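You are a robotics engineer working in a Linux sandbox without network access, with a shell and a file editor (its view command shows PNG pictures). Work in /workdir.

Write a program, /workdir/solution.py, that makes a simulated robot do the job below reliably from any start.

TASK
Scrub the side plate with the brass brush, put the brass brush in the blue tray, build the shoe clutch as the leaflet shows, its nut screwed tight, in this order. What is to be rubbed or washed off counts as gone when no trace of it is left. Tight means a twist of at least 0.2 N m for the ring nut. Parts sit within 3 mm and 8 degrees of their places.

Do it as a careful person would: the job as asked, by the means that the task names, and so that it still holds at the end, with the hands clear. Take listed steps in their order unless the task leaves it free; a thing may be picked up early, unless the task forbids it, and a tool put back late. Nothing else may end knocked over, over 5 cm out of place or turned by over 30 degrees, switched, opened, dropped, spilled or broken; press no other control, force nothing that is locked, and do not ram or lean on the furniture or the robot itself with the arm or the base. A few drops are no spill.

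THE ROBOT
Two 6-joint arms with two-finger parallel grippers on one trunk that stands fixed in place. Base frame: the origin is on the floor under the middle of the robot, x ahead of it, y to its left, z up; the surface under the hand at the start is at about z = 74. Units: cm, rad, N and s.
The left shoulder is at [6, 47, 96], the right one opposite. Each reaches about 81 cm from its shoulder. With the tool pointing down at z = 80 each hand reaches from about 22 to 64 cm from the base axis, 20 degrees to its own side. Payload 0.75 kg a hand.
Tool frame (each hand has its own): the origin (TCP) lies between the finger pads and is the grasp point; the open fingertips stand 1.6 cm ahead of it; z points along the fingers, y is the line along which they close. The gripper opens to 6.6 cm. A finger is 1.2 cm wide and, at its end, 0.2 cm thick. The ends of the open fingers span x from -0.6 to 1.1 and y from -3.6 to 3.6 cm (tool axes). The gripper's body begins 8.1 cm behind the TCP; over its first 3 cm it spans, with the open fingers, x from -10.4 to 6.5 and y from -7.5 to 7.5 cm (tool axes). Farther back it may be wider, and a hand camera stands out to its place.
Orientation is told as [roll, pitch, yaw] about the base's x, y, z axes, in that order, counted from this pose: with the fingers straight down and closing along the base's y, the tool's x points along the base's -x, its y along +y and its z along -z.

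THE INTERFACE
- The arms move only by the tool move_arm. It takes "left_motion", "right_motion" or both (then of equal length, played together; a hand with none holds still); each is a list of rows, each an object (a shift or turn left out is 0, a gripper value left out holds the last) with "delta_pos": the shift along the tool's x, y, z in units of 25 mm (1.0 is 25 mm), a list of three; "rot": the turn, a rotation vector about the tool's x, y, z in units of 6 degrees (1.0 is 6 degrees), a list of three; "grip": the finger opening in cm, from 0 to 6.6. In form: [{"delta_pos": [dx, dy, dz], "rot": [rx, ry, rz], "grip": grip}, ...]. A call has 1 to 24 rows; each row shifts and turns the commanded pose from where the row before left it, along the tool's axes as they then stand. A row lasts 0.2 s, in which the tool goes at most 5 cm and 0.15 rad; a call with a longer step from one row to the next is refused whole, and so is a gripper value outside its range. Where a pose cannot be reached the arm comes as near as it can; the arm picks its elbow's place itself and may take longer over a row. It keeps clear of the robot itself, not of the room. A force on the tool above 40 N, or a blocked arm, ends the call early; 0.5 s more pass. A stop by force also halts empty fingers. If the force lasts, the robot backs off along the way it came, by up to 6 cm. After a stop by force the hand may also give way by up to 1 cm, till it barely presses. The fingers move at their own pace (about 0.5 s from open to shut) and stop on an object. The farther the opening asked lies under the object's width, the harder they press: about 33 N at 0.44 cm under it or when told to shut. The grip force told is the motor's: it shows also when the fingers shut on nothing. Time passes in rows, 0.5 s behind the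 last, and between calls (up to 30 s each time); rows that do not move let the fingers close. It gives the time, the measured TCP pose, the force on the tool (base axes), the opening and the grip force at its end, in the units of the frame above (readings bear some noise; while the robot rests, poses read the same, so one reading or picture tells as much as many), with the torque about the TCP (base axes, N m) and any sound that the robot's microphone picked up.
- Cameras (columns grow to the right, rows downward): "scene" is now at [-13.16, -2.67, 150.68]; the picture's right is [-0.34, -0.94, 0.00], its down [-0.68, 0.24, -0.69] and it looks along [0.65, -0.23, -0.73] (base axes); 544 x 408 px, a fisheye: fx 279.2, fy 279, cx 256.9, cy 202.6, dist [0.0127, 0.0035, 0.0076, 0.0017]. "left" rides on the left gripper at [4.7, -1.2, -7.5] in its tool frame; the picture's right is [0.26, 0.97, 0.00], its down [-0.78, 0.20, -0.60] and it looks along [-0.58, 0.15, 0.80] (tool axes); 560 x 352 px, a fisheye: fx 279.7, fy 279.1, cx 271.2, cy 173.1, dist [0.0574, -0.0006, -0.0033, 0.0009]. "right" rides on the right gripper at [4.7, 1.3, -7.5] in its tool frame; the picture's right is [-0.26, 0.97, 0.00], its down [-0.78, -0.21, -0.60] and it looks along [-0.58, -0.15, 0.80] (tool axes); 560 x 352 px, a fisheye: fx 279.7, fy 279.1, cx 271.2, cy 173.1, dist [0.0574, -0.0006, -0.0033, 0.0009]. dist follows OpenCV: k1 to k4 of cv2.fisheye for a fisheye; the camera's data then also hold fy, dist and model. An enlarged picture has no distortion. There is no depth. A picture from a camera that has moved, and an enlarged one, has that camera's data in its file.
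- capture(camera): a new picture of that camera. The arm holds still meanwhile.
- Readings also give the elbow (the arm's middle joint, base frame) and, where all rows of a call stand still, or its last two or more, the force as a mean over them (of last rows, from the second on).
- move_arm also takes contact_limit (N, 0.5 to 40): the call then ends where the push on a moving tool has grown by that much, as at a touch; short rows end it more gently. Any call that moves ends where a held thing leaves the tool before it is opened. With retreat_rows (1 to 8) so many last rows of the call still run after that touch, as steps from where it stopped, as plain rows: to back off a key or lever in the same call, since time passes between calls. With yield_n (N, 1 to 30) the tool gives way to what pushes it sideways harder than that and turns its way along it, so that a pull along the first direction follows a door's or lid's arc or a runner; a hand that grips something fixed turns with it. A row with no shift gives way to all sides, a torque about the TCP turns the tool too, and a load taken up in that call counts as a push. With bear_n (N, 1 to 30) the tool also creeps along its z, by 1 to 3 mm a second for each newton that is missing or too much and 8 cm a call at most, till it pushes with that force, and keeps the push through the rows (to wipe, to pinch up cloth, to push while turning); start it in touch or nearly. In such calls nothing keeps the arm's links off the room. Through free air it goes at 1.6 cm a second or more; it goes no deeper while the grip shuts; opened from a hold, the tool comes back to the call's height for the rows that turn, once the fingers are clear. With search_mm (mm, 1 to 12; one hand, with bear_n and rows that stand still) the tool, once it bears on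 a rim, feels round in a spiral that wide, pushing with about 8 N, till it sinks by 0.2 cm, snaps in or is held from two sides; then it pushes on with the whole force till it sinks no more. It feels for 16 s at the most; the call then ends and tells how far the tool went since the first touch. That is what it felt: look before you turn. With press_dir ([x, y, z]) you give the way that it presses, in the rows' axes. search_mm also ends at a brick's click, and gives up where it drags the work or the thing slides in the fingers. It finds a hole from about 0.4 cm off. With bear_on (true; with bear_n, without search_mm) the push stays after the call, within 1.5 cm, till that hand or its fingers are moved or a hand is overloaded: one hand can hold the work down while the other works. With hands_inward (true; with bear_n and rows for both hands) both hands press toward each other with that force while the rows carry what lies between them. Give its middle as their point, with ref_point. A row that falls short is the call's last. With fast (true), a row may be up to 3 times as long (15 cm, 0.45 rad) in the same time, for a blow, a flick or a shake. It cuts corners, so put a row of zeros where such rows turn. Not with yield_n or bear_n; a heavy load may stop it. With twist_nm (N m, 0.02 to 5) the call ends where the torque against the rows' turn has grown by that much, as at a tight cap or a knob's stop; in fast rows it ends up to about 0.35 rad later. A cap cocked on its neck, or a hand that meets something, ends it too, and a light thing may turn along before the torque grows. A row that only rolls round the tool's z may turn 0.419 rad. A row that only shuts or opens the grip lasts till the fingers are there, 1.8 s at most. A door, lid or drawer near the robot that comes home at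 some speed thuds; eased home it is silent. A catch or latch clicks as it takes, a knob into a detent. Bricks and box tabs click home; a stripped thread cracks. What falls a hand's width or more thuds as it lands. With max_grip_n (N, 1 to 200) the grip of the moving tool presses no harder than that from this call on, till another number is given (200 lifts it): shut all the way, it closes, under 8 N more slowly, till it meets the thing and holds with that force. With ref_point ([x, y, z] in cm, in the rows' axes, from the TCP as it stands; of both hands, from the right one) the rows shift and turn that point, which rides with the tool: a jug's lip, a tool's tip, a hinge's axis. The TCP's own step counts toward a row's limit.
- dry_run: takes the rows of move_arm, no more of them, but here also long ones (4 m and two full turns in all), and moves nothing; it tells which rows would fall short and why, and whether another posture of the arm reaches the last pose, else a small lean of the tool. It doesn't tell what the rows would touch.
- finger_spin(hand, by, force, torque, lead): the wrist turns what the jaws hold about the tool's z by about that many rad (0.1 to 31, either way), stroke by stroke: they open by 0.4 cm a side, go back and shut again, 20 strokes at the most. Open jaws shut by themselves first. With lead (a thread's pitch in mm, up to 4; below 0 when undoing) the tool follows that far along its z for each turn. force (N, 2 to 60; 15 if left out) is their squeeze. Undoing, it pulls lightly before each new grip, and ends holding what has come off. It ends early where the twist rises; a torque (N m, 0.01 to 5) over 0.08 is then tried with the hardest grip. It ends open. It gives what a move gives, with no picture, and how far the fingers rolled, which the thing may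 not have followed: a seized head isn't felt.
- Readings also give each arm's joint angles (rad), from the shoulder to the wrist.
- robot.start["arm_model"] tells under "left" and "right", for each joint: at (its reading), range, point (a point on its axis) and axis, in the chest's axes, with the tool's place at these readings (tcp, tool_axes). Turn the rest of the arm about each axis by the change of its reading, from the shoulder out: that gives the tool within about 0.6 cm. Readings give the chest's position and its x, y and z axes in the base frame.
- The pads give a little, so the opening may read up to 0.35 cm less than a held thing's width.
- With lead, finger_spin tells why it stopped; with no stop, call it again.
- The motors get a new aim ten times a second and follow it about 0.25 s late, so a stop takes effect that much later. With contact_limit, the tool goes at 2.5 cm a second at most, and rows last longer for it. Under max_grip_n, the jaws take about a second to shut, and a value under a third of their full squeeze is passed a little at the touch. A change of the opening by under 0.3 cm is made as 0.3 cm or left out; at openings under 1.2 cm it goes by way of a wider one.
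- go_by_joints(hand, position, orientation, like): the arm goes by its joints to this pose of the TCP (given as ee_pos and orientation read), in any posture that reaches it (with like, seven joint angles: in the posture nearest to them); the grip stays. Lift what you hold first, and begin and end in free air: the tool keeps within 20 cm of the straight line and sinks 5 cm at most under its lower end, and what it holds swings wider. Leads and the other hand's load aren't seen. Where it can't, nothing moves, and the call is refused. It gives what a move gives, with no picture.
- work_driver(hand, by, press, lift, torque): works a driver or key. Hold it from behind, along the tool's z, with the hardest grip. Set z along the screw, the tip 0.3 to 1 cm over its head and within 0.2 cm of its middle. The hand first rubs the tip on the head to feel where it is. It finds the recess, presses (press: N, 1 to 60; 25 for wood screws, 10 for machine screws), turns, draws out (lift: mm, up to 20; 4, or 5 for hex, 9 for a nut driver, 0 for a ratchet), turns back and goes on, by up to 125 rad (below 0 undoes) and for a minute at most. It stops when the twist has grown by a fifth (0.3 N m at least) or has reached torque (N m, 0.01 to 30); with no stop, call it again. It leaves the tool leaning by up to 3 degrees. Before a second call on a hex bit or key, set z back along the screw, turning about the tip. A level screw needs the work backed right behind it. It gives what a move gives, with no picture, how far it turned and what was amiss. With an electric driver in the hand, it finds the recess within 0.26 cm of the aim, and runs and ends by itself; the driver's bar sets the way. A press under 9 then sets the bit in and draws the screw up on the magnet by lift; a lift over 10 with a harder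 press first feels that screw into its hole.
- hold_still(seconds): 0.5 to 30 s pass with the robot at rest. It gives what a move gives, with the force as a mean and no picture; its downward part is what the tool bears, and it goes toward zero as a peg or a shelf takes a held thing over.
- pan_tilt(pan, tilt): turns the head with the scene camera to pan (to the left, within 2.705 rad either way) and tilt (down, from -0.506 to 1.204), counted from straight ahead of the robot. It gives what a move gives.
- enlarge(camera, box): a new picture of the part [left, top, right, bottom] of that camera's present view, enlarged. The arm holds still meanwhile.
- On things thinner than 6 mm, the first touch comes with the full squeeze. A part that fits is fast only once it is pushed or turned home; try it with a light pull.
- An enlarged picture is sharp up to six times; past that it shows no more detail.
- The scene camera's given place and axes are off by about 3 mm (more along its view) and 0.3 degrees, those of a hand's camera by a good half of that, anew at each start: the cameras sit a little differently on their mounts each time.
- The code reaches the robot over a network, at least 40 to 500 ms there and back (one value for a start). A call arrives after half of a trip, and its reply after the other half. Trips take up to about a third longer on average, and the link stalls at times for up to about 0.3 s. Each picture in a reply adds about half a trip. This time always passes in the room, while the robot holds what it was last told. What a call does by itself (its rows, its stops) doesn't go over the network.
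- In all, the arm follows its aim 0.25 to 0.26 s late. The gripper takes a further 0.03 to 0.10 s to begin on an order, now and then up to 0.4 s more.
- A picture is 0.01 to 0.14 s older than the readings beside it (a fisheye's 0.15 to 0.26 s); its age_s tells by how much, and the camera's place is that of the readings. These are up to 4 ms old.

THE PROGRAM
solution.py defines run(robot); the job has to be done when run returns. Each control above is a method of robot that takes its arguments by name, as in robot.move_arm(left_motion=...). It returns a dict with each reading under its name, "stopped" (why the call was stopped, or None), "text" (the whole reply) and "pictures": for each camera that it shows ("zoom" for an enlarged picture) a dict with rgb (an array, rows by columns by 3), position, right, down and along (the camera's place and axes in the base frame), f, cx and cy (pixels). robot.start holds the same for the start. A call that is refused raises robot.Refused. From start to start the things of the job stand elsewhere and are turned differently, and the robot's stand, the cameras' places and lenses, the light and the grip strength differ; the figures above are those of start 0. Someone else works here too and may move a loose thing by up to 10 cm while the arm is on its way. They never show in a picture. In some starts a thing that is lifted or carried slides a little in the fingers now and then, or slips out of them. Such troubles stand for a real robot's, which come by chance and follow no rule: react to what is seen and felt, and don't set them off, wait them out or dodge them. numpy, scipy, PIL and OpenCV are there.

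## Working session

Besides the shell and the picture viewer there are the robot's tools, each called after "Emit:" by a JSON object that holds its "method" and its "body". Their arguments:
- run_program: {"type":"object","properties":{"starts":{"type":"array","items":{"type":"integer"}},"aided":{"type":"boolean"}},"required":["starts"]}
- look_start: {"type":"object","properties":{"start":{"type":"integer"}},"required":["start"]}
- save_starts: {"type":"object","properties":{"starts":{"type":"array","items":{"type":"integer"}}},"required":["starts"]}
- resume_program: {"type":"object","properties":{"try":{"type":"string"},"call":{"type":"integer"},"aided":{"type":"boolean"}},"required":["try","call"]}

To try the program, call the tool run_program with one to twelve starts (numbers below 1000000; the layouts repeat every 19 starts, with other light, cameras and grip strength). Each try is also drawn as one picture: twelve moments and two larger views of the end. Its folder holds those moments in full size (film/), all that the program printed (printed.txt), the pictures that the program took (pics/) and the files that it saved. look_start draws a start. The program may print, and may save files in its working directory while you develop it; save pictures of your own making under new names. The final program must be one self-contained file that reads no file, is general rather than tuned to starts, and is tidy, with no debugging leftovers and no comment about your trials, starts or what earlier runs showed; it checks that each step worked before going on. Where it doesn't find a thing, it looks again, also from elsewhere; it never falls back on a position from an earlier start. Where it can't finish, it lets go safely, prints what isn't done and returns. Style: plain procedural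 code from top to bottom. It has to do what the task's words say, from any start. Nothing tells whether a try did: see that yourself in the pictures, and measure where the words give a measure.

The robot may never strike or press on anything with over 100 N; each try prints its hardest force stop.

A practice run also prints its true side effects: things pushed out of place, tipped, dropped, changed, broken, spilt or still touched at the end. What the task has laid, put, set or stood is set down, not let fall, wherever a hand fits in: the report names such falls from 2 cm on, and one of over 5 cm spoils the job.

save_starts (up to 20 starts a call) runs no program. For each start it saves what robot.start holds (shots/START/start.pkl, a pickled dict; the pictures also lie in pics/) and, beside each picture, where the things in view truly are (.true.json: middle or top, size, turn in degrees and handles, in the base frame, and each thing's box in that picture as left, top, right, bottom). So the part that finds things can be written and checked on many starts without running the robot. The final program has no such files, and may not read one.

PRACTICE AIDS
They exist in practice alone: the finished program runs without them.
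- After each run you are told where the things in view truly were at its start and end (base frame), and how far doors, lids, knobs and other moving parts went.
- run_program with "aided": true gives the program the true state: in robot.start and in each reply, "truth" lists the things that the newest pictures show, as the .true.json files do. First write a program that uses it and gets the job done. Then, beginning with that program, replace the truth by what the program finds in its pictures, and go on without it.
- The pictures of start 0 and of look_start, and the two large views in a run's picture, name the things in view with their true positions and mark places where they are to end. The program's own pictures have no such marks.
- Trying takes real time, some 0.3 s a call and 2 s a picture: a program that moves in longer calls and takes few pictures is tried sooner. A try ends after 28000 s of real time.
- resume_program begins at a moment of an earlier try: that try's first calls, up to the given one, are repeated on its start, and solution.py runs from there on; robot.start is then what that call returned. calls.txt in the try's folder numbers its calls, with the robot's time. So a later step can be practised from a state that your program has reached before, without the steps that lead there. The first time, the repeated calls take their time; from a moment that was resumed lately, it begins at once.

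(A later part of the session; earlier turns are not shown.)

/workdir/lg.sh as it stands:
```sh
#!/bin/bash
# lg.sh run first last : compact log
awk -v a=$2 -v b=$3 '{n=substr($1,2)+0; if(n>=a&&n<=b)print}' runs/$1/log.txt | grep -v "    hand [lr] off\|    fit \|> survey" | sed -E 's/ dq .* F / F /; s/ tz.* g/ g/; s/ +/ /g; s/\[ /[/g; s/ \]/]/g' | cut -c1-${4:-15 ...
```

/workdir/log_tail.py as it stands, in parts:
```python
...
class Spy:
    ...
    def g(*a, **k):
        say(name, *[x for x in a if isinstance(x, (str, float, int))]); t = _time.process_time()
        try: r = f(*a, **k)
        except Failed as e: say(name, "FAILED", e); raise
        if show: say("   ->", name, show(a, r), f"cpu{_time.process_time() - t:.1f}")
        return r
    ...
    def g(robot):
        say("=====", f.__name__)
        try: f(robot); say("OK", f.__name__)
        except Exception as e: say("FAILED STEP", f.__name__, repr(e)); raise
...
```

```bash
cd /workdir && cat src/d_arm.py src/g_hands.py | head -420
```

```text
# ---------------------------------------------------------------- the arms
# An arm has three poses: the one sent, the one read, and the true one. Friction keeps each joint's
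# reading within a band around what was sent; the hand camera tells how the true pose lies from it.

SHOULDERS = {"left": np.array([6.0, 47.0, 96.0]), "right": np.array([6.0, -47.0, 96.0])}
UPPER_ARM, FOREARM, WRIST_TO_TCP = 30.594, 30.0, 20.0
JOINT_LOW = np.array([-2.5, -1.0, 0.45, -2.3, 0.25, -3.02])
JOINT_HIGH = np.array([2.5, 1.41, 2.7, 2.3, 2.17, 3.02])
FRICTION_BAND = np.array([5.5, 30, 16, 8, 12, 8]) / 1000
RUN_UP = np.array([8, 14, 10, 18, 14, 18]) / 1000
TRUNK_FRONT = 12.0  # the wrists stay ahead of this
LIFTING_REACH = 52.0  # farther out, a shoulder can hold the drum and lower it, but not raise it
OPEN = 6.6
arms = {}
world = {}  # name -> (shape, pose) of everything on the bench or in a hand
built = {}  # name -> (shape, pose in the holder's frame) of the parts that are fitted


def other(hand):
    return HANDS[hand == "left"]


def hand_with(name):
    return next((hand for hand in HANDS if arms[hand]["holds"] == name), None)


def joints_for(hand, poses):
    """The six joint angles for a pose or a stack of poses; the elbow is straight beyond reach."""
    wrist = poses[..., :3, 3] - WRIST_TO_TCP * poses[..., :3, 2] - SHOULDERS[hand]
    x, y, z = np.moveaxis(wrist, -1, 0)
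    waist = np.arctan2(y, x)
    elbow = np.arccos(np.clip((x * x + y * y + z * z - UPPER_ARM ** 2 - FOREARM ** 2) / (2 * UPPER_ARM * FOREARM), -1, 1))
    shoulder = np.arctan2(np.hypot(x, y), z) - np.arctan2(FOREARM * np.sin(elbow), UPPER_ARM + FOREARM * np.cos(elbow))
    slope = shoulder + elbow
    along = np.stack([np.sin(slope) * np.cos(waist), np.sin(slope) * np.sin(waist), np.cos(slope)], -1)
    side = np.stack([-np.sin(waist), np.cos(waist), 0 * waist], -1)
    m = np.stack([np.cross(side, along), side, along], -2) @ poses[..., :3, :3]
    return np.stack([waist, shoulder, elbow, np.arctan2(m[..., 1, 2], m[..., 0, 2]),
                     np.arccos(np.clip(m[..., 2, 2], -1, 1)), np.arctan2(m[..., 2, 1], -m[..., 2, 0])], -1)


def pose_for(hand, joints):
    waist, shoulder, elbow, roll, pitch, spin = joints
    upper = rot_z(waist) @ rot_y(shoulder)
    lower = upper @ rot_y(elbow)
    axes = lower @ rot_z(roll) @ rot_y(pitch) @ rot_z(spin)
    return frame(SHOULDERS[hand] + UPPER_ARM * upper[:, 2] + FOREARM * lower[:, 2] + WRIST_TO_TCP * axes[:, 2], axes)


def as_read(hand, poses):
    """What the arm reads when its tool truly is at these poses."""
    read = np.array(poses)
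    read[..., :3, :3] = arms[hand]["twist"].T @ read[..., :3, :3]
    read[..., :3, 3] -= arms[hand]["offset"]
    return read


def as_true(hand, read):
    return frame(read[:3, 3] + arms[hand]["offset"], arms[hand]["twist"] @ read[:3, :3])


def tool_pose(hand):
    return as_true(hand, arms[hand]["read"])


def hand_as_thing(hand):
    return hand_shape(arms[hand]["width"]), tool_pose(hand)


def carry_along(hand):
    name = arms[hand]["holds"]
    if name:
        world[name] = (world[name][0], tool_pose(hand) @ arms[hand]["in_hand"])


def correct_hand(hand, true_pose):
    read = arms[hand]["read"]
    twist = Rotation.from_matrix(true_pose[:3, :3] @ read[:3, :3].T).as_matrix()
    arms[hand].update(offset=true_pose[:3, 3] - read[:3, 3], twist=twist)
    carry_along(hand)


def joint_room(hand, poses, bend=0.0):
    """How far (rad) the tightest joint is from its limit at these true poses; below zero beyond it.

    bend is how much more than its least the elbow is to stay bent."""
    joints = joints_for(hand, as_read(hand, poses))
    room = np.minimum(joints - JOINT_LOW - [0, 0, bend, 0, 0, 0], JOINT_HIGH - joints) * [1, 2.5, 0.5, 1, 1, 1]
    return np.minimum(room.min(-1), (backed_off(poses, WRIST_TO_TCP)[..., 0, 3] - TRUNK_FRONT) / 16)


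def strain(hand, tools):
    """How far the middle of the hand is beyond the reach at which the shoulder can raise the drum."""
    return norm((backed_off(tools, WRIST_TO_TCP / 2)[..., :3, 3] - SHOULDERS[hand])[..., :2], axis=-1) - LIFTING_REACH


def bears_drum(hand):
    return arms[hand]["holds"] == "drum" and world["drum"][1][2, 3] > BOARD_Z + 1


def take_readings(reply):
    for hand, arm in arms.items():
        axes = Rotation.from_euler("xyz", reply[hand + "_orientation"]).as_matrix() @ TOOL_DOWN
        arm.update(read=frame(reply[hand + "_ee_pos"], axes), width=reply[hand + "_grip_width"], torque=reply[hand + "_torque"])
    return reply


def wake_arms(robot):
    for hand in HANDS:
        arms[hand] = dict(twist=np.eye(3), offset=np.zeros(3), holds=None, tried=[], stop="", calibration=0.5,
                          band=FRICTION_BAND, way=np.ones(6), lag=-FRICTION_BAND / 3)
    take_readings(robot.start)
    for hand, arm in arms.items():
        picture = robot.start["pictures"].get(hand) or robot.capture(camera=hand)["pictures"][hand]
        arm.update(sent=arm["read"], lens=picture, mount=inverse(arm["read"]) @ camera_pose(picture))
        calibrate_camera(hand, picture)


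def calibrate_camera(hand, picture):
    """Place a hand's camera on its mount by the fingers that it shows."""
    arm = arms[hand]
    pose, quality = refine(picture, finger_shape(arm["width"]), arm["read"], (), (8, 6, 5, 4, 3, 2, 2), (0.3, 0.0003))
    if quality > arm["calibration"]:
        arm.update(mount=inverse(pose) @ camera_pose(picture), calibration=quality)


def between(start, end, share):
    step = turn_vector(inverse(start) @ end)
    return frame(start[:3, 3] + share * (end[:3, 3] - start[:3, 3]), start[:3, :3] @ turn(share * step))


def rows_between(start, end, stride=4.5, swing=0.14):
    step = inverse(start) @ end
    return int(max(1, np.ceil(norm(step[:3, 3]) / stride), np.ceil(norm(turn_vector(step)) / swing)))


def send(robot, hand, waypoints, **options):
    """Play waypoints (pose, opening or None) as rows. Gives whether all of them were played."""
    arm, rows = arms[hand], []
    last, pace = arm["sent"], 0.35 if arm["holds"] == "drum" else 1.0
    for pose, opening in waypoints:
        count, start = rows_between(last, pose, 4.9 * pace, 0.148 * pace), last
        for k in range(1, count + 1):
            here = between(start, pose, k / count)
            step, last = inverse(last) @ here, here
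            row = dict(delta_pos=(step[:3, 3] / 2.5).tolist(), rot=(turn_vector(step) / rad(6)).tolist())
            rows.append((row if opening is None else dict(row, grip=float(np.clip(opening, 0, OPEN))), here))
    for part in np.array_split(np.arange(len(rows)), -(-len(rows) // 24)):
        reply = take_readings(robot.move_arm(**{hand + "_motion": [rows[k][0] for k in part]}, **options))
        carry_along(hand)
        arm["stop"] = reply["stopped"] or ("out of reach" if "out of reach" in reply["text"] else "")
        if arm["stop"]:
            arm["sent"] = arm["read"]
            return False
        arm["sent"] = rows[part[-1]][1]
    return True


def follow(robot, hand, path, opening=None, **options):
    """Lead the tool through true poses, sending each joint ahead by its friction. Gives whether it got there."""
    arm, waypoints = arms[hand], []
    last = joints_for(hand, arm["read"])
    lag = last - joints_for(hand, arm["sent"])
    for pose, joints in zip(path, joints_for(hand, as_read(hand, np.array(path)))):
        if bears_drum(hand) and strain(hand, pose) > 0:
            joints[1] = max(joints[1], last[1])
        moves = np.abs(joints - last) > 0.0004
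        way = np.where(moves, np.sign(joints - last), arm["way"])
        arm.update(lag=arm["lag"] - (way != arm["way"]) * way * arm["band"], way=way)
        new_lag = np.where(moves, arm["lag"], lag)
        if not waypoints and np.abs(new_lag - lag).max() > 0.008:
            waypoints.append((pose_for(hand, last - new_lag), opening))
        lag, last = new_lag, np.where(moves, joints, last)
        waypoints.append((pose_for(hand, last - lag), opening))
    return send(robot, hand, waypoints, **options)


def has_lost_load(hand):
    return bool(arms[hand]["holds"]) and arms[hand]["width"] < 0.6


def check_load(hand):
    if has_lost_load(hand):
        raise Failed(f"the {arms[hand]['holds']} has slipped out of the {hand} hand")


def move(robot, hand, path, opening=None):
    """Follow a path through free air, and learn the friction from where the joints come to rest."""
    arm = arms[hand]
    way, lag, start = arm["way"], arm["lag"], joints_for(hand, arm["read"])
    got_there = follow(robot, hand, path, opening)
    check_load(hand)
    if not got_there:
        raise Failed(f"the {hand} arm did not get through: {arm['stop']}")
    end = joints_for(hand, arm["read"])
    arm["lag"] = end - joints_for(hand, arm["sent"])
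    turned_back = (way != arm["way"]) & (np.abs(end - start) > 0.001) & (np.abs(end - start).max() < 0.15)
    seen = np.clip(np.abs(arm["lag"] - lag), 0.6 * FRICTION_BAND, 1.5 * FRICTION_BAND)
    arm["band"] = np.where(turned_back, 0.6 * arm["band"] + 0.4 * seen, arm["band"])


def settle(robot, hand, tool, onward=-UP):
    """Come to a pose with each joint turning the way it will go on, so that friction and play repeat."""
    here, further = joints_for(hand, as_read(hand, np.array([tool, shifted(tool, onward)])))
    way = np.where(np.abs(further - here) > 0.003, np.sign(further - here), arms[hand]["way"])
    start = as_true(hand, pose_for(hand, here - way * RUN_UP - 0.3 * (further - here)))
    move(robot, hand, straight(tool_pose(hand), start) + [between(start, tool, share) for share in (0, 0.5, 0.85, 1)])


def set_grip(robot, hand, opening):
    send(robot, hand, [(arms[hand]["sent"], opening)])


def straight(start, end, stride=1.5):
    """Poses along a straight line, slowing toward its end."""
    count = rows_between(start, end, stride, 0.08)
    return [between(start, end, 1 - (1 - k / count) ** 1.3) for k in range(1, count + 1)]


def by_joints(hand, start, end):
    """Poses along the even turning of all joints, easing out at the end."""
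    first, last = joints_for(hand, as_read(hand, np.array([start, end])))
    shares = np.linspace(0, 1, 40)
    poses = [pose_for(hand, first + share * (last - first)) for share in shares]
    steps = [inverse(a) @ b for a, b in zip(poses, poses[1:])]
    rows = np.r_[0, np.cumsum([max(norm(s[:3, 3]) / 4.2, norm(turn_vector(s)) / 0.135, 1e-4) for s in steps])]
    marks = np.linspace(0, rows[-1], int(rows[-1]) + 2)
    marks = np.r_[marks[1:-1], 0.25 * marks[-2] + 0.75 * marks[-1], marks[-1]]
    return [as_true(hand, pose_for(hand, first + share * (last - first))) for share in np.interp(marks, rows, shares)]


def zoom(robot, camera, lens, point, radius):
    """An enlarged picture of what lies within radius of a point; lens is the camera's whole view."""
    height, width = lens["rgb"].shape[:2]
    half = np.clip(radius * pixels_per_cm(lens, point), 45, height / 2)
    u, v = np.clip(project(lens, point), half, [width - half, height - half])
    box = [int(u - half), int(v - half), int(u + half), int(v + half)]
    return seen_from(robot.enlarge(camera=camera, box=box)["pictures"]["zoom"], camera_pose(lens))


def tool_axes(heading, pitch, flipped=False):
    """Fingers down, then swung out along heading by pitch; the camera faces back unless flipped."""
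    return rot_z(heading) @ rot_y(-pitch) @ TOOL_DOWN @ rot_z(np.pi * flipped)


def bearing(hand, point):
    return np.arctan2(point[1] - SHOULDERS[hand][1], point[0] - SHOULDERS[hand][0])


def park_pose(hand):
    point = np.array([28.0, 44.0 if hand == "left" else -44.0, 98.0])
    return frame(point, tool_axes(bearing(hand, point), 0))


# ---------------------------------------------------------------- looking, taking and putting down

CLEAR_ENOUGH = {"shoe": 0.55, "nut": 0.5, "plate": 0.45, "drum": 0.45, "holder": 0.36, "brush": 0.42, "tray": 0.35}


def hand_camera(hand):
    return seen_from(arms[hand]["lens"], tool_pose(hand) @ arms[hand]["mount"])


def behind_fingers(picture, hand):
    return dict(picture, mask=painted(picture, apply(tool_pose(hand), finger_points(arms[hand]["width"])), 4))


def behind_load(picture, hand):
    """The picture without what a held plate covers, which is too thin to stop a line of sight by its shape."""
    pieces = apply(pose_of("plate"), PLATE_PIECES) if arms[hand]["holds"] == "plate" else []
    return dict(picture, mask=picture["mask"] | painted(picture, pieces, 2))


def hand_picture(robot, hand, point, radius):
    return behind_fingers(zoom(robot, hand, hand_camera(hand), point, radius), hand)


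def see_thing(picture, hand, name, reach):
    """Where a thing that lies within reach of its expected place appears in a hand's picture.

    From close by, too little of the brush shows to tell how it is turned, and so of the holder behind a held plate."""
    (thing, pose), middle = world[name], middle_of(name)
    others = things_near(middle, thing["radius"], but=[name, "board", "surroundings"]) + [hand_as_thing(other(hand))]
    nearer = unit(picture["position"] - middle) * min(reach / 2, 1.2)
    slack, turns = (1.0, 0.1), [O, *(pose[:3, k] * rad(a) for k in range("hulls" in thing, 3) for a in (6, -6))]
    if reach < 1 and (thing is BRUSH or arms[hand]["holds"] == "plate"):
        slack, turns = (1.0, 0.002 if thing is BRUSH else 0.005), [O]
    best = fit(picture, thing, [shifted(pose, k * nearer) for k in ((-1, 0, 1) if reach > 1 else (0,))], reach, others, slack)
    if best[1] < 0.6 or "hulls" in thing:
        guesses = [shifted(turned_about(pose, middle, vector), k * nearer) for vector in turns for k in (-1, 0, 1)]
        again = fit(picture, thing, guesses, reach + 1.2, others, slack, 12 if "hulls" in thing else 6)
        best = max(best, again, key=lambda found: found[1] - 0.05 * abs(apply(found[0], thing["middle"]) - middle)[2])
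    if best[1] < CLEAR_ENOUGH[thing["name"]] and reach >= 2 and "hulls" not in thing:
        again = fit(picture, thing, scattered(pose, middle, 0.08, 1.5), reach, others, slack, 10)
        best = again if again[1] > 0.6 else best
    if best[1] < 0.6 and thing["name"] in ("shoe", "nut", "drum"):
        best = better_of(best, fit(picture, thing, scattered(best[0], middle, 0.08, 0.45), 0.5, others, slack, 12), 0.1)
    as_expected = norm(apply(best[0], thing["middle"]) - middle) < 0.8
    if best[1] < CLEAR_ENOUGH[thing["name"]] * (0.7 if as_expected and reach < 1 else 1):
        raise Failed(f"the {name} is not where it was seen")
    return best[0]


def see_load(picture, hand):
    """Find how the held thing lies in the hand; it may have swung about the pads, or slid, though seldom far."""
    check_load(hand)
    arm = arms[hand]
    thing, view = world[arm["holds"]][0], seen_from(picture, arm["mount"])
    slack = (0.3, 0.1, 0.3, 0.02, 0.25, 0.03) if thing is BRUSH else (0.4, 0.2, 0.4, 0.1, 0.25, 0.15)

    def likelier(first, second):
        slides = [norm(apply(pose @ inverse(arm["in_hand"]), TIP) - TIP) for pose, _ in (first, second)]
        return better_of(first, second, 0.04 + 0.1 * max(slides[1] - slides[0], -0.4))

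    best = fit(view, thing, [arm["in_hand"]], 0.4, (), slack)
    if best[1] < 0.6:
        askew = [(0, 0)] + [(0, -10), (0, 10)] * (thing is not BRUSH) + [(-20, 0), (20, 0)] * (thing is SHOE)
        guesses = [turned_about(arm["in_hand"], TIP, rad([roll, swing, spin])) for swing in range(-36, 37, 9) for roll, spin in askew]
        best = likelier(best, fit(view, thing, guesses, 1.0, (), slack, 5))
    for spread in (0.3, 1, 1, 1.8, 1):
        if best[1] < (0.85 if thing is NUT else 0.7) and thing is not BRUSH:
            guesses = scattered(arm["in_hand"], TIP, spread * np.array([0.05, 0.2, 0.12]), spread * np.array([0.5, 0.1, 0.5]))
            best = likelier(best, fit(view, thing, guesses, 0.6, (), slack, 16))
    if best[1] < 0.35:
        raise Failed(f"the {arm['holds']} is not clear to see in the {hand} hand")
    arm["in_hand"] = best[0]
    carry_along(hand)


def look_at_load(robot, hand):
    name = arms[hand]["holds"]
    point = (middle_of(name) + apply(tool_pose(hand), TIP)) / 2
    see_load(hand_picture(robot, hand, point, world[name][0]["radius"] + 1.5), hand)


def look_at(robot, hand, fixture, reach=0.4):
    """Find where the hand truly is by a thing that stands still, and how its load lies in it. Gives the picture."""
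    load = arms[hand]["holds"]
    picture = hand_picture(robot, hand, (middle_of(fixture) + middle_of(load or fixture)) / 2, 9)
    if load:
        see_load(picture, hand)
    seen = see_thing(behind_load(picture, hand), hand, fixture, reach)
    if fixture == "plate":
        seen = turned_about(seen, seen[:3, 3], (yaw_of(pose_of(fixture)) - yaw_of(seen)) * UP)
    correct_hand(hand, pose_of(fixture) @ inverse(seen) @ tool_pose(hand))
    return seen_from(picture, tool_pose(hand) @ arms[hand]["mount"])


def viewpoint(hand, tool):
    """A pose drawn back till the hand and its load are well clear, and to the side if the load hides the holder."""
    arm, points = arms[hand], hand_points(hand)
    away, things = unit(0.35 * UP - (tool @ arm["mount"])[:3, 2]), things_near(tool[:3, 3], 25, but=[arm["holds"]])
    view, choices = behind_load(behind_fingers(hand_camera(hand), hand), hand), []
    for aside in itertools.product(range(-6, 7, 3), range(-6, 7, 3), [0]):
        poses = [shifted(tool, distance * away + aside) for distance in range(3, 13)]
        pose = next((pose for pose in poses if gap_to(things, apply(pose, points)).min() > 2), poses[-1])
        shown, at_most = (len(visible_edges(seen_from(camera, pose @ arm["mount"]), *world["holder"])) for camera in (view, arm["lens"]))
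        choices.append((shown / max(at_most, 1) - 0.03 * norm(aside) + 5 * min(joint_room(hand, pose), 0), pose))
    return max(choices, key=lambda choice: choice[0])[1]


def go(robot, hand, tool, opening=None):
    move(robot, hand, straight(tool_pose(hand), tool), opening)


def load_to(hand, pose):
    """The tool pose that brings the load to a pose, if the arm can get there."""
    tool = pose @ inverse(arms[hand]["in_hand"])
    if joint_room(hand, tool) < -0.1:
        raise Failed(f"the {arms[hand]['holds']} lies so in the hand that its place is out of reach")
    return tool


def feel_down(robot, hand, tool):
    """Aim ever lower than a pose till the soft arm shows a touch. Gives how high above the pose that is."""
    for depth in (0.45, 0.85, 1.25):
        follow(robot, hand, straight(tool_pose(hand), raised_by(tool, -depth), 0.6))
        touch = (tool_pose(hand) - tool)[2, 3]
        if touch + depth > 0.3:
            break
    return touch


def check_lie(robot, hand, name):
    """From the head, a shoe looks much the same either way up, and how high a part lies on the holder is unsure."""
    (thing, expected), middle, by_holder = world[name], middle_of(name), False
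    with contextlib.suppress(Failed):
        by_holder = is_by_holder(thing, expected) and bool(look_at(robot, hand, "holder", 2.5))
    picture = hand_picture(robot, hand, middle, thing["radius"] + 4)
    others = things_near(middle, 5, but=[name, "board", "surroundings"])
    if by_holder:
        slides = np.arange(-4, 4.1, 0.4)[:, None] * unit(middle - head["lens"]["position"])
        seen = fit(picture, thing, [shifted(expected, slide) for slide in slides], 0.8, others, keep=8)[0]
    else:
        seen = see_thing(picture, hand, name, 2.5)
    point = apply(seen, thing["middle"])
    same, mirrored = (fit(picture, thing, scattered(pose, point, 0.05, 0.25), 0.4, others, keep=8)
                      for pose in (seen, seen @ SHOE_MIRROR if thing is SHOE else seen))
    seen, quality = better_of(same, mirrored, 0.07)
    if quality > 0.62 and (seen is mirrored[0] or by_holder and abs(point - middle)[2] > 0.8):
        world[name] = (thing, seen if by_holder else posed_at(thing, middle, seen[:3, :3]))
        raise Failed(f"the {name} lies otherwise than it seemed from the head")


def reach_for(robot, hand, name, grasp):
    """Bring the open fingers to a grasp by sight. Gives the tool's pose for that grasp."""
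    arm, thing = arms[hand], world[name][0]

    def look(reach):
        point = (middle_of(name) + apply(pose_of(name) @ grasp["pose"], TIP)) / 2
        seen = see_thing(hand_picture(robot, hand, point, thing["radius"] + reach + 1), hand, name, reach)
        if hand_with(name):
            correct_hand(hand, pose_of(name) @ inverse(seen) @ tool_pose(hand))
        else:
            too_high = apply(seen, thing["middle"])[2] - middle_of(name)[2]
            if abs(too_high - arm["offset"][2]) > 2.2:
                raise Failed(f"the {name} is not where it was seen")
            world[name] = (thing, raised_by(seen, -too_high))
            correct_hand(hand, raised_by(tool_pose(hand), -too_high))
        return pose_of(name) @ grasp["pose"]
```

```bash
cd /workdir && python3 - <<'EOF'
import re,glob,numpy as np
for f in sorted(glob.glob('runs/020_*/log.txt')):
    L=open(f).read().split('\n')
    idx=[i for i,l in enumerate(L) if '===== screw_nut' in l]
    out=[];bs='';z=None;allt=[]
    for l in L[idx[0]:]:
        m=re.search(r"-> best_stroke (\w+ p\d+f?)",l)
        if m: bs+=' '+m[1]
        m=re.search(r"NUT z([\d.]+)",l)
        if m: z=float(m[1])
        m=re.search(r"err \[(.*?)\].* w([\d.]+) .* tz([-\d.]+) g([\d.]+)( STOP)?",l)
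        if m and float(m[4])>15 and z:
            out.append(f"{z:.2f}:{float(m[3]):.2f}"+("" if 2.2<float(m[2])<3.1 else f"(w{m[2]})")+("S" if m[5] else ""))
    print(f[5:-8],bs,' '.join(out))
EOF
```

```text
020_start133  left p40 9.20:0.28 9.22:0.21 9.17:0.15 9.12:0.22 9.06:0.20 9.02:0.27 8.97:0.27 8.92:0.19 8.88:0.22 8.83:0.25 8.78:0.22 8.74:0.14 8.65:0.18 8.62:0.18 8.58:0.15 8.54:0.20 8.49:0.27 8.44:0.16 8.40:0.15 8.35:0.31 8.30:0.23 8.26:0.28 8.20:0.55 8.20:0.51 8.20:0.54 8.20:0.56
020_start134  right p40 9.20:0.17 9.20:0.13 9.16:0.15 9.11:0.15 9.06:0.13 9.02:0.14 8.96:0.26 8.91:0.16 8.86:0.12 8.82:0.22 8.75:0.26 8.69:0.12 8.63:0.16 8.59:0.15 8.56:0.14 8.51:0.16 8.48:0.15 8.43:0.15 8.38:0.18 8.34:0.15 8.29:0.12 8.24:0.23 8.20:0.20(w0.00)S 8.20:0.25 8.20:0.06(w0.00)S 8.20:0.27 8.20:-0.16(w0.00)S 8.20:0.21 8.20:-0.14(w0.00)S 8.20:0.21 8.20:-0.15(w0.00)S
020_start135  left p45 9.20:0.14 9.19:0.14 9.13:0.21 9.11:0.18 9.08:0.12 9.03:0.18 8.98:0.24 8.94:0.20 8.89:0.16 8.84:0.18 8.80:0.16 8.75:0.15 8.70:0.20 8.66:0.19 8.61:0.17 8.55:0.17 8.50:0.15 8.46:0.17 8.41:0.21 8.36:0.28 8.32:0.15 8.26:0.21 8.21:0.50 8.20:0.56 8.20:0.51 8.20:0.50
020_start136  left p40 9.20:0.15 9.23:0.26 9.18:0.25 9.14:0.23 9.09:0.21 9.04:0.22 8.99:0.26 8.95:0.19 8.90:0.26 8.86:0.19 8.81:0.24 8.71:0.22 8.68:0.24 8.64:0.18 8.60:0.20 8.54:0.24 8.49:0.18 8.46:0.21 8.41:0.22 8.36:0.28 8.32:0.25 8.26:0.30 8.21:0.45 8.20:0.52 8.20:0.51 8.20:0.52
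020_start137  left p40 9.20:0.15 9.22:0.16 9.17:0.24 9.12:0.14 9.08:0.14 9.03:0.24 8.94:0.15 8.87:0.17 8.81:0.26 8.80:0.12 8.77:0.24 8.74:0.27 8.69:0.16 8.64:0.16 8.60:0.23 8.55:0.19 8.50:0.20 8.46:0.21 8.41:0.19 8.35:0.21 8.30:0.18 8.26:0.25 8.21:0.47 8.20:0.50 8.20:0.53 8.20:0.47
020_start138  right p40 9.20:0.16 9.22:0.15 9.17:0.09 9.12:0.15 9.08:0.14 9.03:0.10 8.98:0.13 8.94:0.16 8.89:0.10 8.84:0.14 8.76:0.21 8.69:0.10 8.63:0.19 8.61:0.20 8.57:0.11 8.52:0.16 8.48:0.13 8.43:0.14 8.38:0.12 8.34:0.07 8.28:0.17 8.23:0.39 8.20:0.35 8.20:0.34 8.20:0.36 8.21:0.36 8.20:0.39 8.20:0.36 8.20:0.40 8.20:0.40 8.20:0.30
020_start139  right p45 9.20:0.09 9.23:0.12 9.18:0.11 9.14:0.12 9.09:0.13 9.04:0.11 8.99:0.13 8.95:0.18 8.90:0.23 8.86:0.13 8.80:0.15 8.75:0.16 8.70:0.18 8.66:0.16 8.61:0.16 8.56:0.11 8.52:0.14 8.46:0.17 8.41:0.14 8.36:0.14 8.32:0.15 8.27:0.17 8.21:0.41 8.20:0.42 8.20:0.37 8.20:0.29 8.20:0.40 8.20:0.31 8.20:0.44 8.20:0.40 8.20:0.34 8.20:0.32
020_start140  right p40 9.20:0.24 9.22:0.26 9.17:0.28 9.12:0.22 9.08:0.17 9.03:0.19 8.98:0.22 8.94:0.19 8.88:0.19 8.83:0.20 8.78:0.24 8.74:0.25 8.65:0.20 8.62:0.24 8.58:0.18 8.54:0.21 8.49:0.27 8.44:0.21 8.42:0.25 8.36:0.21 8.30:0.26 8.24:0.23 8.20:0.49 8.20:0.37 8.20:0.39 8.20:0.39 8.20:0.37 8.20:0.39 8.20:0.34 8.20:-0.17(w0.00)S 8.20:0.34
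020_start141  left p40 9.20:0.20 9.23:0.04 9.18:0.08 9.12:0.18 9.08:0.11 9.03:0.19 8.98:0.11 8.94:0.18 8.85:0.12 8.82:0.10 8.78:0.10 8.70:0.19 8.64:0.15 8.62:0.16 8.58:0.01 8.54:0.15 8.49:0.19 8.44:0.05 8.40:0.09 8.34:0.07 8.29:0.13 8.24:0.42 8.20:0.39 8.20:0.40 8.20:0.43
020_start142  right p40 9.20:0.11 9.22:0.12 9.18:0.11 9.14:0.17 9.09:0.18 9.04:0.11 8.99:0.14 8.95:0.16 8.90:0.10 8.82:0.07 8.76:0.27 8.70:0.18 8.65:0.15 8.61:0.12 8.58:0.15 8.55:0.22 8.50:0.10 8.47:0.20 8.42:0.13 8.36:0.17 8.32:0.18 8.27:0.22 8.22:0.40 8.20:0.31 8.20:0.43 8.20:0.38 8.20:0.33 8.20:0.34 8.20:0.35 8.20:0.40 8.20:0.33 8.20:0.35
020_start143  left p45 9.20:0.19 9.20:0.20 9.16:0.23 9.11:0.20 9.06:0.28 9.02:0.23 8.97:0.22 8.92:0.20 8.88:0.21 8.83:0.19 8.78:0.24 8.74:0.26 8.69:0.23 8.64:0.21 8.60:0.21 8.54:0.21 8.49:0.21 8.44:0.20 8.40:0.23 8.35:0.28 8.30:0.22 8.26:0.27 8.21:0.46 8.20:0.44 8.20:0.44 8.20:0.35 8.20:0.33 8.20:0.36 8.20:0.35 8.20:0.40 8.20:0.35
020_start144  right p40 9.20:0.19 9.22:0.10 9.17:0.14 9.12:0.24 9.08:0.13 9.03:0.12 8.98:0.11 8.94:0.15 8.89:0.11 8.83:0.09 8.78:0.12 8.74:0.16 8.69:0.18 8.64:0.16 8.58:0.09 8.52:0.13 8.48:0.12 8.43:0.08 8.39:0.16 8.34:0.14 8.29:0.12 8.23:0.30 8.20:0.26 8.20:0.28 8.20:0.22 8.20:0.17 8.20:0.25 8.20:0.21 8.20:0.21 8.20:0.17 8.20:0.23
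```

```bash
cd /workdir && python3 - <<'EOF'
import cv2,numpy as np,glob
im=cv2.imread('runs/020_start133/film.png'); print(im.shape)
for f in sorted(glob.glob('runs/020_*/film/11*')): print(f, cv2.imread(f).shape)
EOF
grep -a -n "STOP\|  ! " runs/020_start134/log.txt | cut -c1-330 | head -30; echo; grep -a -n "STOP\|  ! " runs/020_start136/log.txt | cut -c1-330 | head; echo; grep -a -n "STOP\|  ! " runs/020_start143/log.txt | cut -c1-330 | head
```

```text
(1000, 1280, 3)
runs/020_start133/film/11_848s.png (400, 640, 3)
runs/020_start134/film/11_1217s.png (400, 640, 3)
runs/020_start135/film/11_1045s.png (400, 640, 3)
runs/020_start136/film/11_965s.png (400, 640, 3)
runs/020_start137/film/11_811s.png (400, 640, 3)
runs/020_start138/film/11_807s.png (400, 640, 3)
runs/020_start139/film/11_1058s.png (400, 640, 3)
runs/020_start140/film/11_1006s.png (400, 640, 3)
runs/020_start141/film/11_797s.png (400, 640, 3)
runs/020_start142/film/11_1210s.png (400, 640, 3)
runs/020_start143/film/11_1069s.png (400, 640, 3)
runs/020_start144/film/11_966s.png (400, 640, 3)
381:[212 357]   ! move_arm stopped in row 3 (right hand): the force on the tool passed its limit at 40 N (the readings are from after the stop); the commanded pose is now the measured one 
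382:[212 357]   move r 2 to [52.24 -6.27 84.9 ] by [0.58 0.22 2.3 ] err [-0.15 -0.23 -1.36] dq 2 31 -18 -6* 19 -37 F [-0. -1. -0.] w2.52 e0.61 s6 tz0.11 g26.2 STOP
1376:[676 1112]   ! move_arm stopped in row 11 (right hand): the held thing left the tool; the commanded pose is now the measured one 
1377:[676 1112]   move r 13 to [52.5  -2.34 85.25] by [0.07 0.02 0.57] err [0.69 0.31 1.08] dq -83* -169* 293* 95 -430 -390 F [-4. -6. -2.] w0.00 e0.98 s7 tz0.20 g17.7 STOP
1416:[698 1142]   ! move_arm stopped in row 10 (right hand): the held thing left the tool; the commanded pose is now the measured one 
1417:[698 1142]   move r 13 to [52.5  -2.34 85.25] by [ 0.07 -0.11  0.61] err [0.42 0.72 0.99] dq -77* -165* 291* 85 -440* -404* F [-4. -4. -0.] w0.00 e1.00 s7 tz0.06 g20.4 STOP
1445:[714 1165]   ! move_arm stopped in row 11 (right hand): the held thing left the tool; the commanded pose is now the measured one 
1446:[714 1165]   move r 14 to [52.5  -2.34 85.25] by [ 0.08 -0.2   0.64] err [0.33 0.86 1.21] dq -78* -167* 288* 83 -450* -404* F [4. 4. 0.] w0.00 e1.04 s7 tz-0.16 g18.6 STOP
1470:[728 1186]   ! move_arm stopped in row 11 (right hand): the held thing left the tool; the commanded pose is now the measured one 
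1471:[728 1186]   move r 14 to [52.5  -2.34 85.25] by [ 0.07 -0.23  0.62] err [0.32 0.76 1.07] dq -83* -168* 294* 90* -467* -426 F [ 3.  4. -1.] w0.00 e1.07 s7 tz-0.14 g19.9 STOP
1495:[742 1207]   ! move_arm stopped in row 12 (right hand): the held thing left the tool; the commanded pose is now the measured one 
1496:[742 1207]   move r 13 to [52.5  -2.34 85.25] by [-0.   -0.11  0.65] err [0.68 0.15 1.  ] dq -65* -136* 235 17 -351 -267 F [1. 3. 0.] w0.00 e1.04 s7 tz-0.15 g20.8 STOP

85:[61 92]   ! move_arm stopped in row 13 (left hand): the force on the tool passed its limit at 40 N (the readings are from after the stop); the commanded pose is now the measured one 
86:[61 92]   move l 24 to [37.98 26.87 79.23] by [-0.17 -0.05 -0.4 ] err [ 0.18 -0.39  0.34] dq -4 15* -41 -11 53 54 F [10. -6. -0.] w1.26 e1.67 s-13 tz0.05 g27.9 STOP
716:[387 542]   ! move_arm stopped in row 9 (left hand): the held thing left the tool; the commanded pose is now the measured one 
717:[387 542]   move l 8 to [39.08  0.28 83.81] by [0. 0. 4.] err [ 0.44  0.05 -0.22] dq 8 10 -5 30* 2* -37* F [-3.  3.  0.] w0.00 e1.56 s-2 tz0.12 g19.3 STOP

227:[156 269]   ! move_arm stopped in row 7 (left hand): the held thing left the tool; the commanded pose is now the measured one 
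228:[156 269]   move l 6 to [34.07  1.   80.08] by [0.  0.  2.5] err [-0.05  0.09 -0.13] dq 0 2* -3* -11* 5* 11* F [-2.  5.  0.] w0.00 e1.34 s-2 tz-0.27 g17.0 STOP
715:[381 570]   ! move_arm None right hand out of reach, approached as far as the arm can: row 4 (row 4: joint 2 at its end (1 is at the shoulder); short by 0.4 cm and 0.035 rad)
716:[381 570]   move r 5 to [54.54  0.06 84.83] by [1.77 2.33 0.9 ] err [-0.79 -1.04  0.63] dq -23 -121* 269 119* -151* -261* F [-33. -19.   8.] w4.33 e0.27 s11 tz-0.27 g0.1 STOP
724:[382 571]   ! move_arm stopped in row 1 (right hand): the force on the tool passed its limit at 40 N (the readings are from after the stop); the commanded pose is now the measured one 
```

View /workdir/runs/020_start134/film.png

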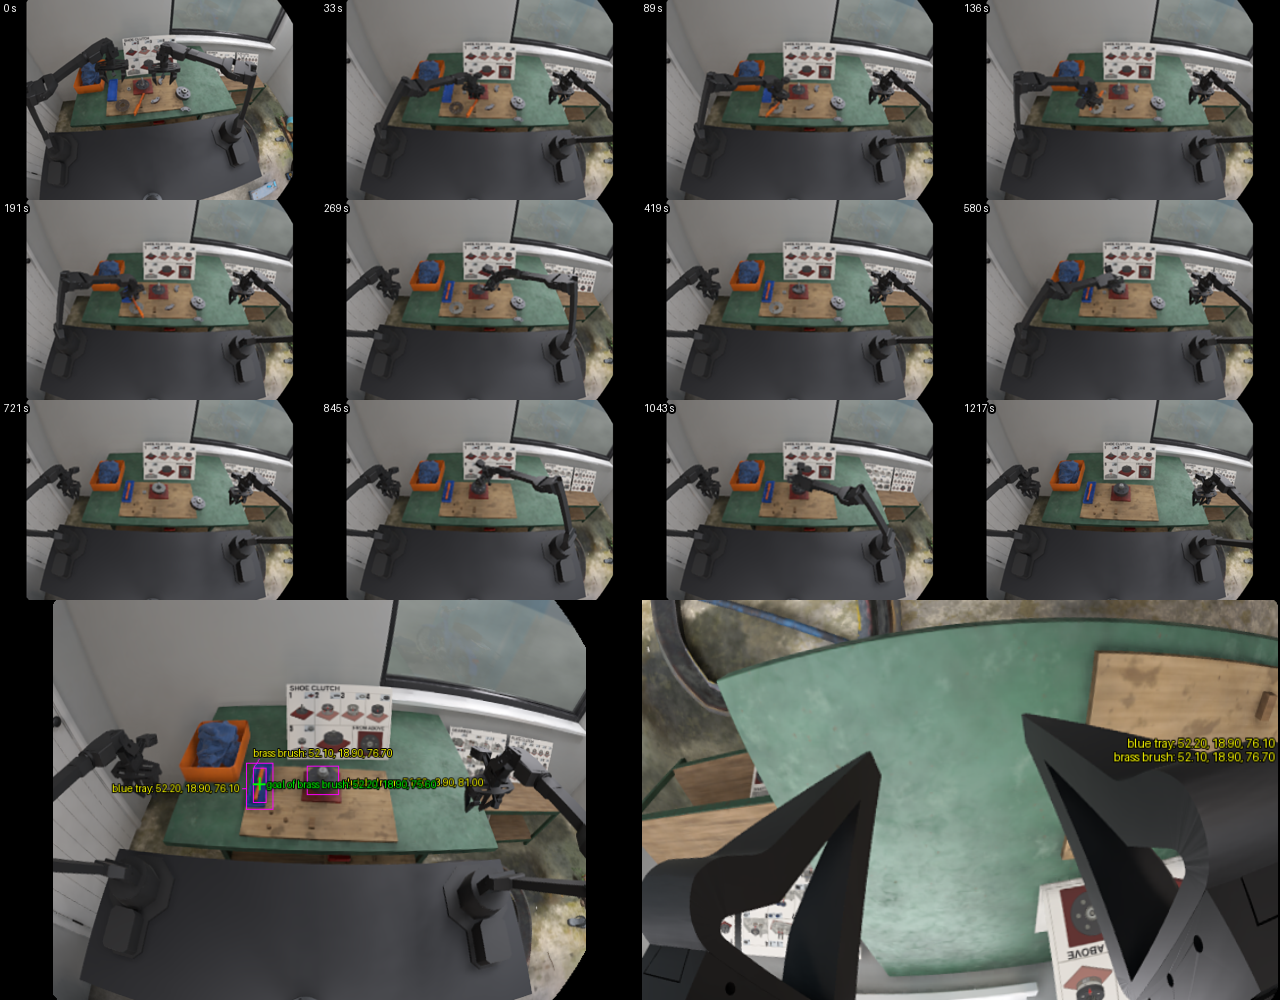

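```bash
cd /workdir && ./lg.sh 020_start134 190 222 230
```

```text
[190 328] misfit z3.90 [-0.09 -0.01 2.06] [-0.09 -0.04 2.06] r [0.4 0.1 -0.3]
[190 328] misfit z6.00 [-0.09 -0.01 -0.04] [-0.09 -0.04 -0.04] r [0.4 0.1 -0.3]
[191 331] move r 6 to [52.3 -6.14 83.75] by [0.09 0.04 0.05] err [-0.12 0.14 -0.12] F [2. 2. 3.] w2.58 e0.83 s6 g26.0 
[192 331] misfit z3.90 [-0.12 0.11 1.97] [-0.12 0.13 1.99] r [-0.4 -0.2 0.3]
[192 331] misfit z6.00 [-0.12 0.11 -0.13] [-0.12 0.13 -0.11] r [-0.4 -0.2 0.3]
[193 334] move r 6 to [52.3 -6.15 83.74] by [0.12 -0.13 0.11] err [0.18 -0.02 0.14] F [2. 1. 3.] w2.58 e0.81 s6 g26.1 
[194 334] misfit z3.90 [0.14 -0.03 2.23] [0.14 -0.03 2.22] r [-0.4 0.1 -0.1]
[194 334] misfit z6.00 [0.14 -0.03 0.13] [0.14 -0.03 0.12] r [-0.4 0.1 -0.1]
[195 337] move r 5 to [52.31 -6.16 83.73] by [-0.14 0.01 -0.13] err [0.03 -0.07 -0.03] F [1. 2. 4.] w2.58 e0.83 s6 g26.2 
[196 337] misfit z3.90 [0.07 -0.06 2.1] [0.07 -0.08 2.12] r [0.2 -0.3 -0.3]
[196 337] misfit z6.00 [0.07 -0.06 -0.] [0.07 -0.08 0.02] r [0.2 -0.3 -0.3]
[196 337] sink right 0.2
[197 339] move r 4 to [52.36 -6.22 82.62] by [0. -0. -1.12] err [-0.1 0.04 0.06] F [1. 3. 3.] w2.58 e0.85 s6 g26.1 
[198 339] misfit z3.90 [-0.02 -0.01 1.04] [-0.01 -0.05 1.06] r [0.5 -0.2 -0.5]
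[198 339] misfit z4.90 [-0.02 -0.01 0.04] [-0.01 -0.05 0.06] r [0.5 -0.2 -0.5]
[198 339] sink right
[199 341] move r 4 to [52.27 -6.2 81.6] by [0. 0. -1.07] err [0.06 0.02 0.88] F [-5. -3. 11.] w2.58 e0.85 s6 g26.1 
[200 341] misfit z3.90 [0.03 -0.01 0.89] [0.03 -0.05 0.92] r [0.9 -0.4 -0.7]
[200 341] misfit z3.90 [0.03 -0.01 0.89] [0.03 -0.05 0.92] r [0.9 -0.4 -0.7]
[201 343] move r 3 to [52.31 -6.15 81.68] by [0. 0.06 -0.84] err [-0.01 -0.09 0.79] F [-23. -24. 10.] w2.55 e0.83 s6 g25.9 
[202 343] misfit z3.90 [-0.02 -0.02 0.83] [-0.01 -0.11 0.89] r [0.7 -0.8 -1.2]
[202 343] misfit z3.90 [-0.02 -0.02 0.83] [-0.01 -0.11 0.89] r [0.7 -0.8 -1.2]
[202 343] sink right
[203 346] move r 3 to [52.26 -6.23 81.59] by [0. 0. -0.89] err [-0.01 -0.01 0.84] F [-14. -15. 12.] w2.55 e0.83 s6 g26.3 
[204 346] misfit z3.90 [0. -0.03 0.76] [0.01 -0.15 0.85] r [1. -1.1 -1.7]
[204 346] misfit z3.90 [0. -0.03 0.76] [0.01 -0.15 0.85] r [1. -1.1 -1.7]
[205 348] move r 3 to [52.34 -6.14 81.59] by [0.07 0.11 -0.83] err [0.13 -0.17 0.83] F [-25. -27. 10.] w2.55 e0.80 s6 g26.2 
[206 348] misfit z3.90 [0. 0. 0.74] [0.01 -0.16 0.98] r [2.3 -3.3 -2.2]
[206 348] misfit z3.90 [0. 0. 0.74] [0.01 -0.16 0.98] r [2.3 -3.3 -2.2]
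[206 348] misfit z3.90 [0. 0. 0.74] [0.01 -0.16 0.98] r [2.3 -3.3 -2.2]
[206 348] sink right
[207 350] move r 3 to [52.24 -6.25 81.49] by [0. -0. -0.96] err [0.04 0. 0.95] F [-8. -8. 14.] w2.55 e0.80 s6 g26.3 
[208 350] misfit z3.90 [0.04 0.01 0.71] [0.04 -0.17 1.01] r [2.7 -4.1 -2.3]
[208 350] misfit z3.90 [0.04 0.01 0.71] [0.04 -0.17 1.01] r [2.7 -4.1 -2.3]
[209 352] move r 3 to [52.43 -6.09 81.75] by [0.19 0.17 -0.69] err [0.23 -0.1 1.19] F [-25. -26. 11.] w2.52 e0.65 s7 g25.9 
[210 352] misfit z3.90 [0.04 0.03 0.7] [0.03 -0.13 1.16] r [4.3 -6.1 -1.9]
[210 352] misfit z3.90 [0.04 0.03 0.7] [0.03 -0.13 1.16] r [4.3 -6.1 -1.9]
[210 352] misfit z3.90 [0.04 0.03 0.7] [0.03 -0.13 1.16] r [4.3 -6.1 -1.9]
[210 352] fit_shoe FAILED the shoe 1 does not go on its second pin
[210 352] FAILED STEP fit_next_part Failed('the shoe 1 does not go on its second pin')
[210 352] free_hand left
[210 352] free_hand right
[211 355] move r 6 to [52.24 -6.27 84.9] by [0. 0. 2.41] err [-0.58 -0.22 -2.3] F [4. 4. -22.] w2.52 e0.64 s6 g26.0 
[212 357] ! move_arm stopped in row 3 (right hand): the force on the tool passed its limit at 40 N (the readings are from after the stop); the commanded pose is now the measured one 
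[212 357] move r 2 to [52.24 -6.27 84.9] by [0.58 0.22 2.3] err [-0.15 -0.23 -1.36] F [-0. -1. -0.] w2.52 e0.61 s6 g26.2 STOP
[213 359] move r 4 to [52.09 -6.5 84.88] by [0. 0. 1.34] err [0.25 0.15 2.25] F [8. 7. -7.] w2.52 e0.59 s6 g25.9 
[213 359] set_aside right
[213 359] put_down right
[214 363] move r 13 to [38.45 -6.76 80.29] by [-13.9 -0.41 -6.83] err [0.11 0.08 0.04] F [2. 3. 3.] w2.52 e0.99 s-0 g26.2 
[216 365] move r 2 to [38.62 -6.84 79.09] by [0.07 -0.15 -1.24] err [-0.08 0.03 0.05] F [-10. -14. 2.] w2.52 e0.93 s-0 g26.1 
[217 367] move r 4 to [38.62 -6.84 77.39] by [0.08 -0.03 -1.75] err [-0.08 -0.11 -0.16] F [-5. -7. 4.] w2.52 e0.94 s-0 g25.9 
[218 368] move r 1 to [38.62 -6.84 76.79] by [0.08 0.11 -0.44] err [0.03 0.11 0.43] F [-9. -12. 8.] w2.52 e0.94 s-0 g25.5 
[218 368] let_go right
[220 371] move r 3 to [38.22 -6.36 80.89] by [-0.45 0.37 3.95] err [0.1 0.13 0.32] F [4. 3. -8.] w3.90 e0.92 s-0 g0.1 
[221 376] move r 21 to [28. -44. 98.] by [-10.31 -37.78 16.79] err [-0.25 0.11 0.44] F [7. 2. 1.] w3.90 e2.05 s-30 g0.1 
[221 376] survey
```

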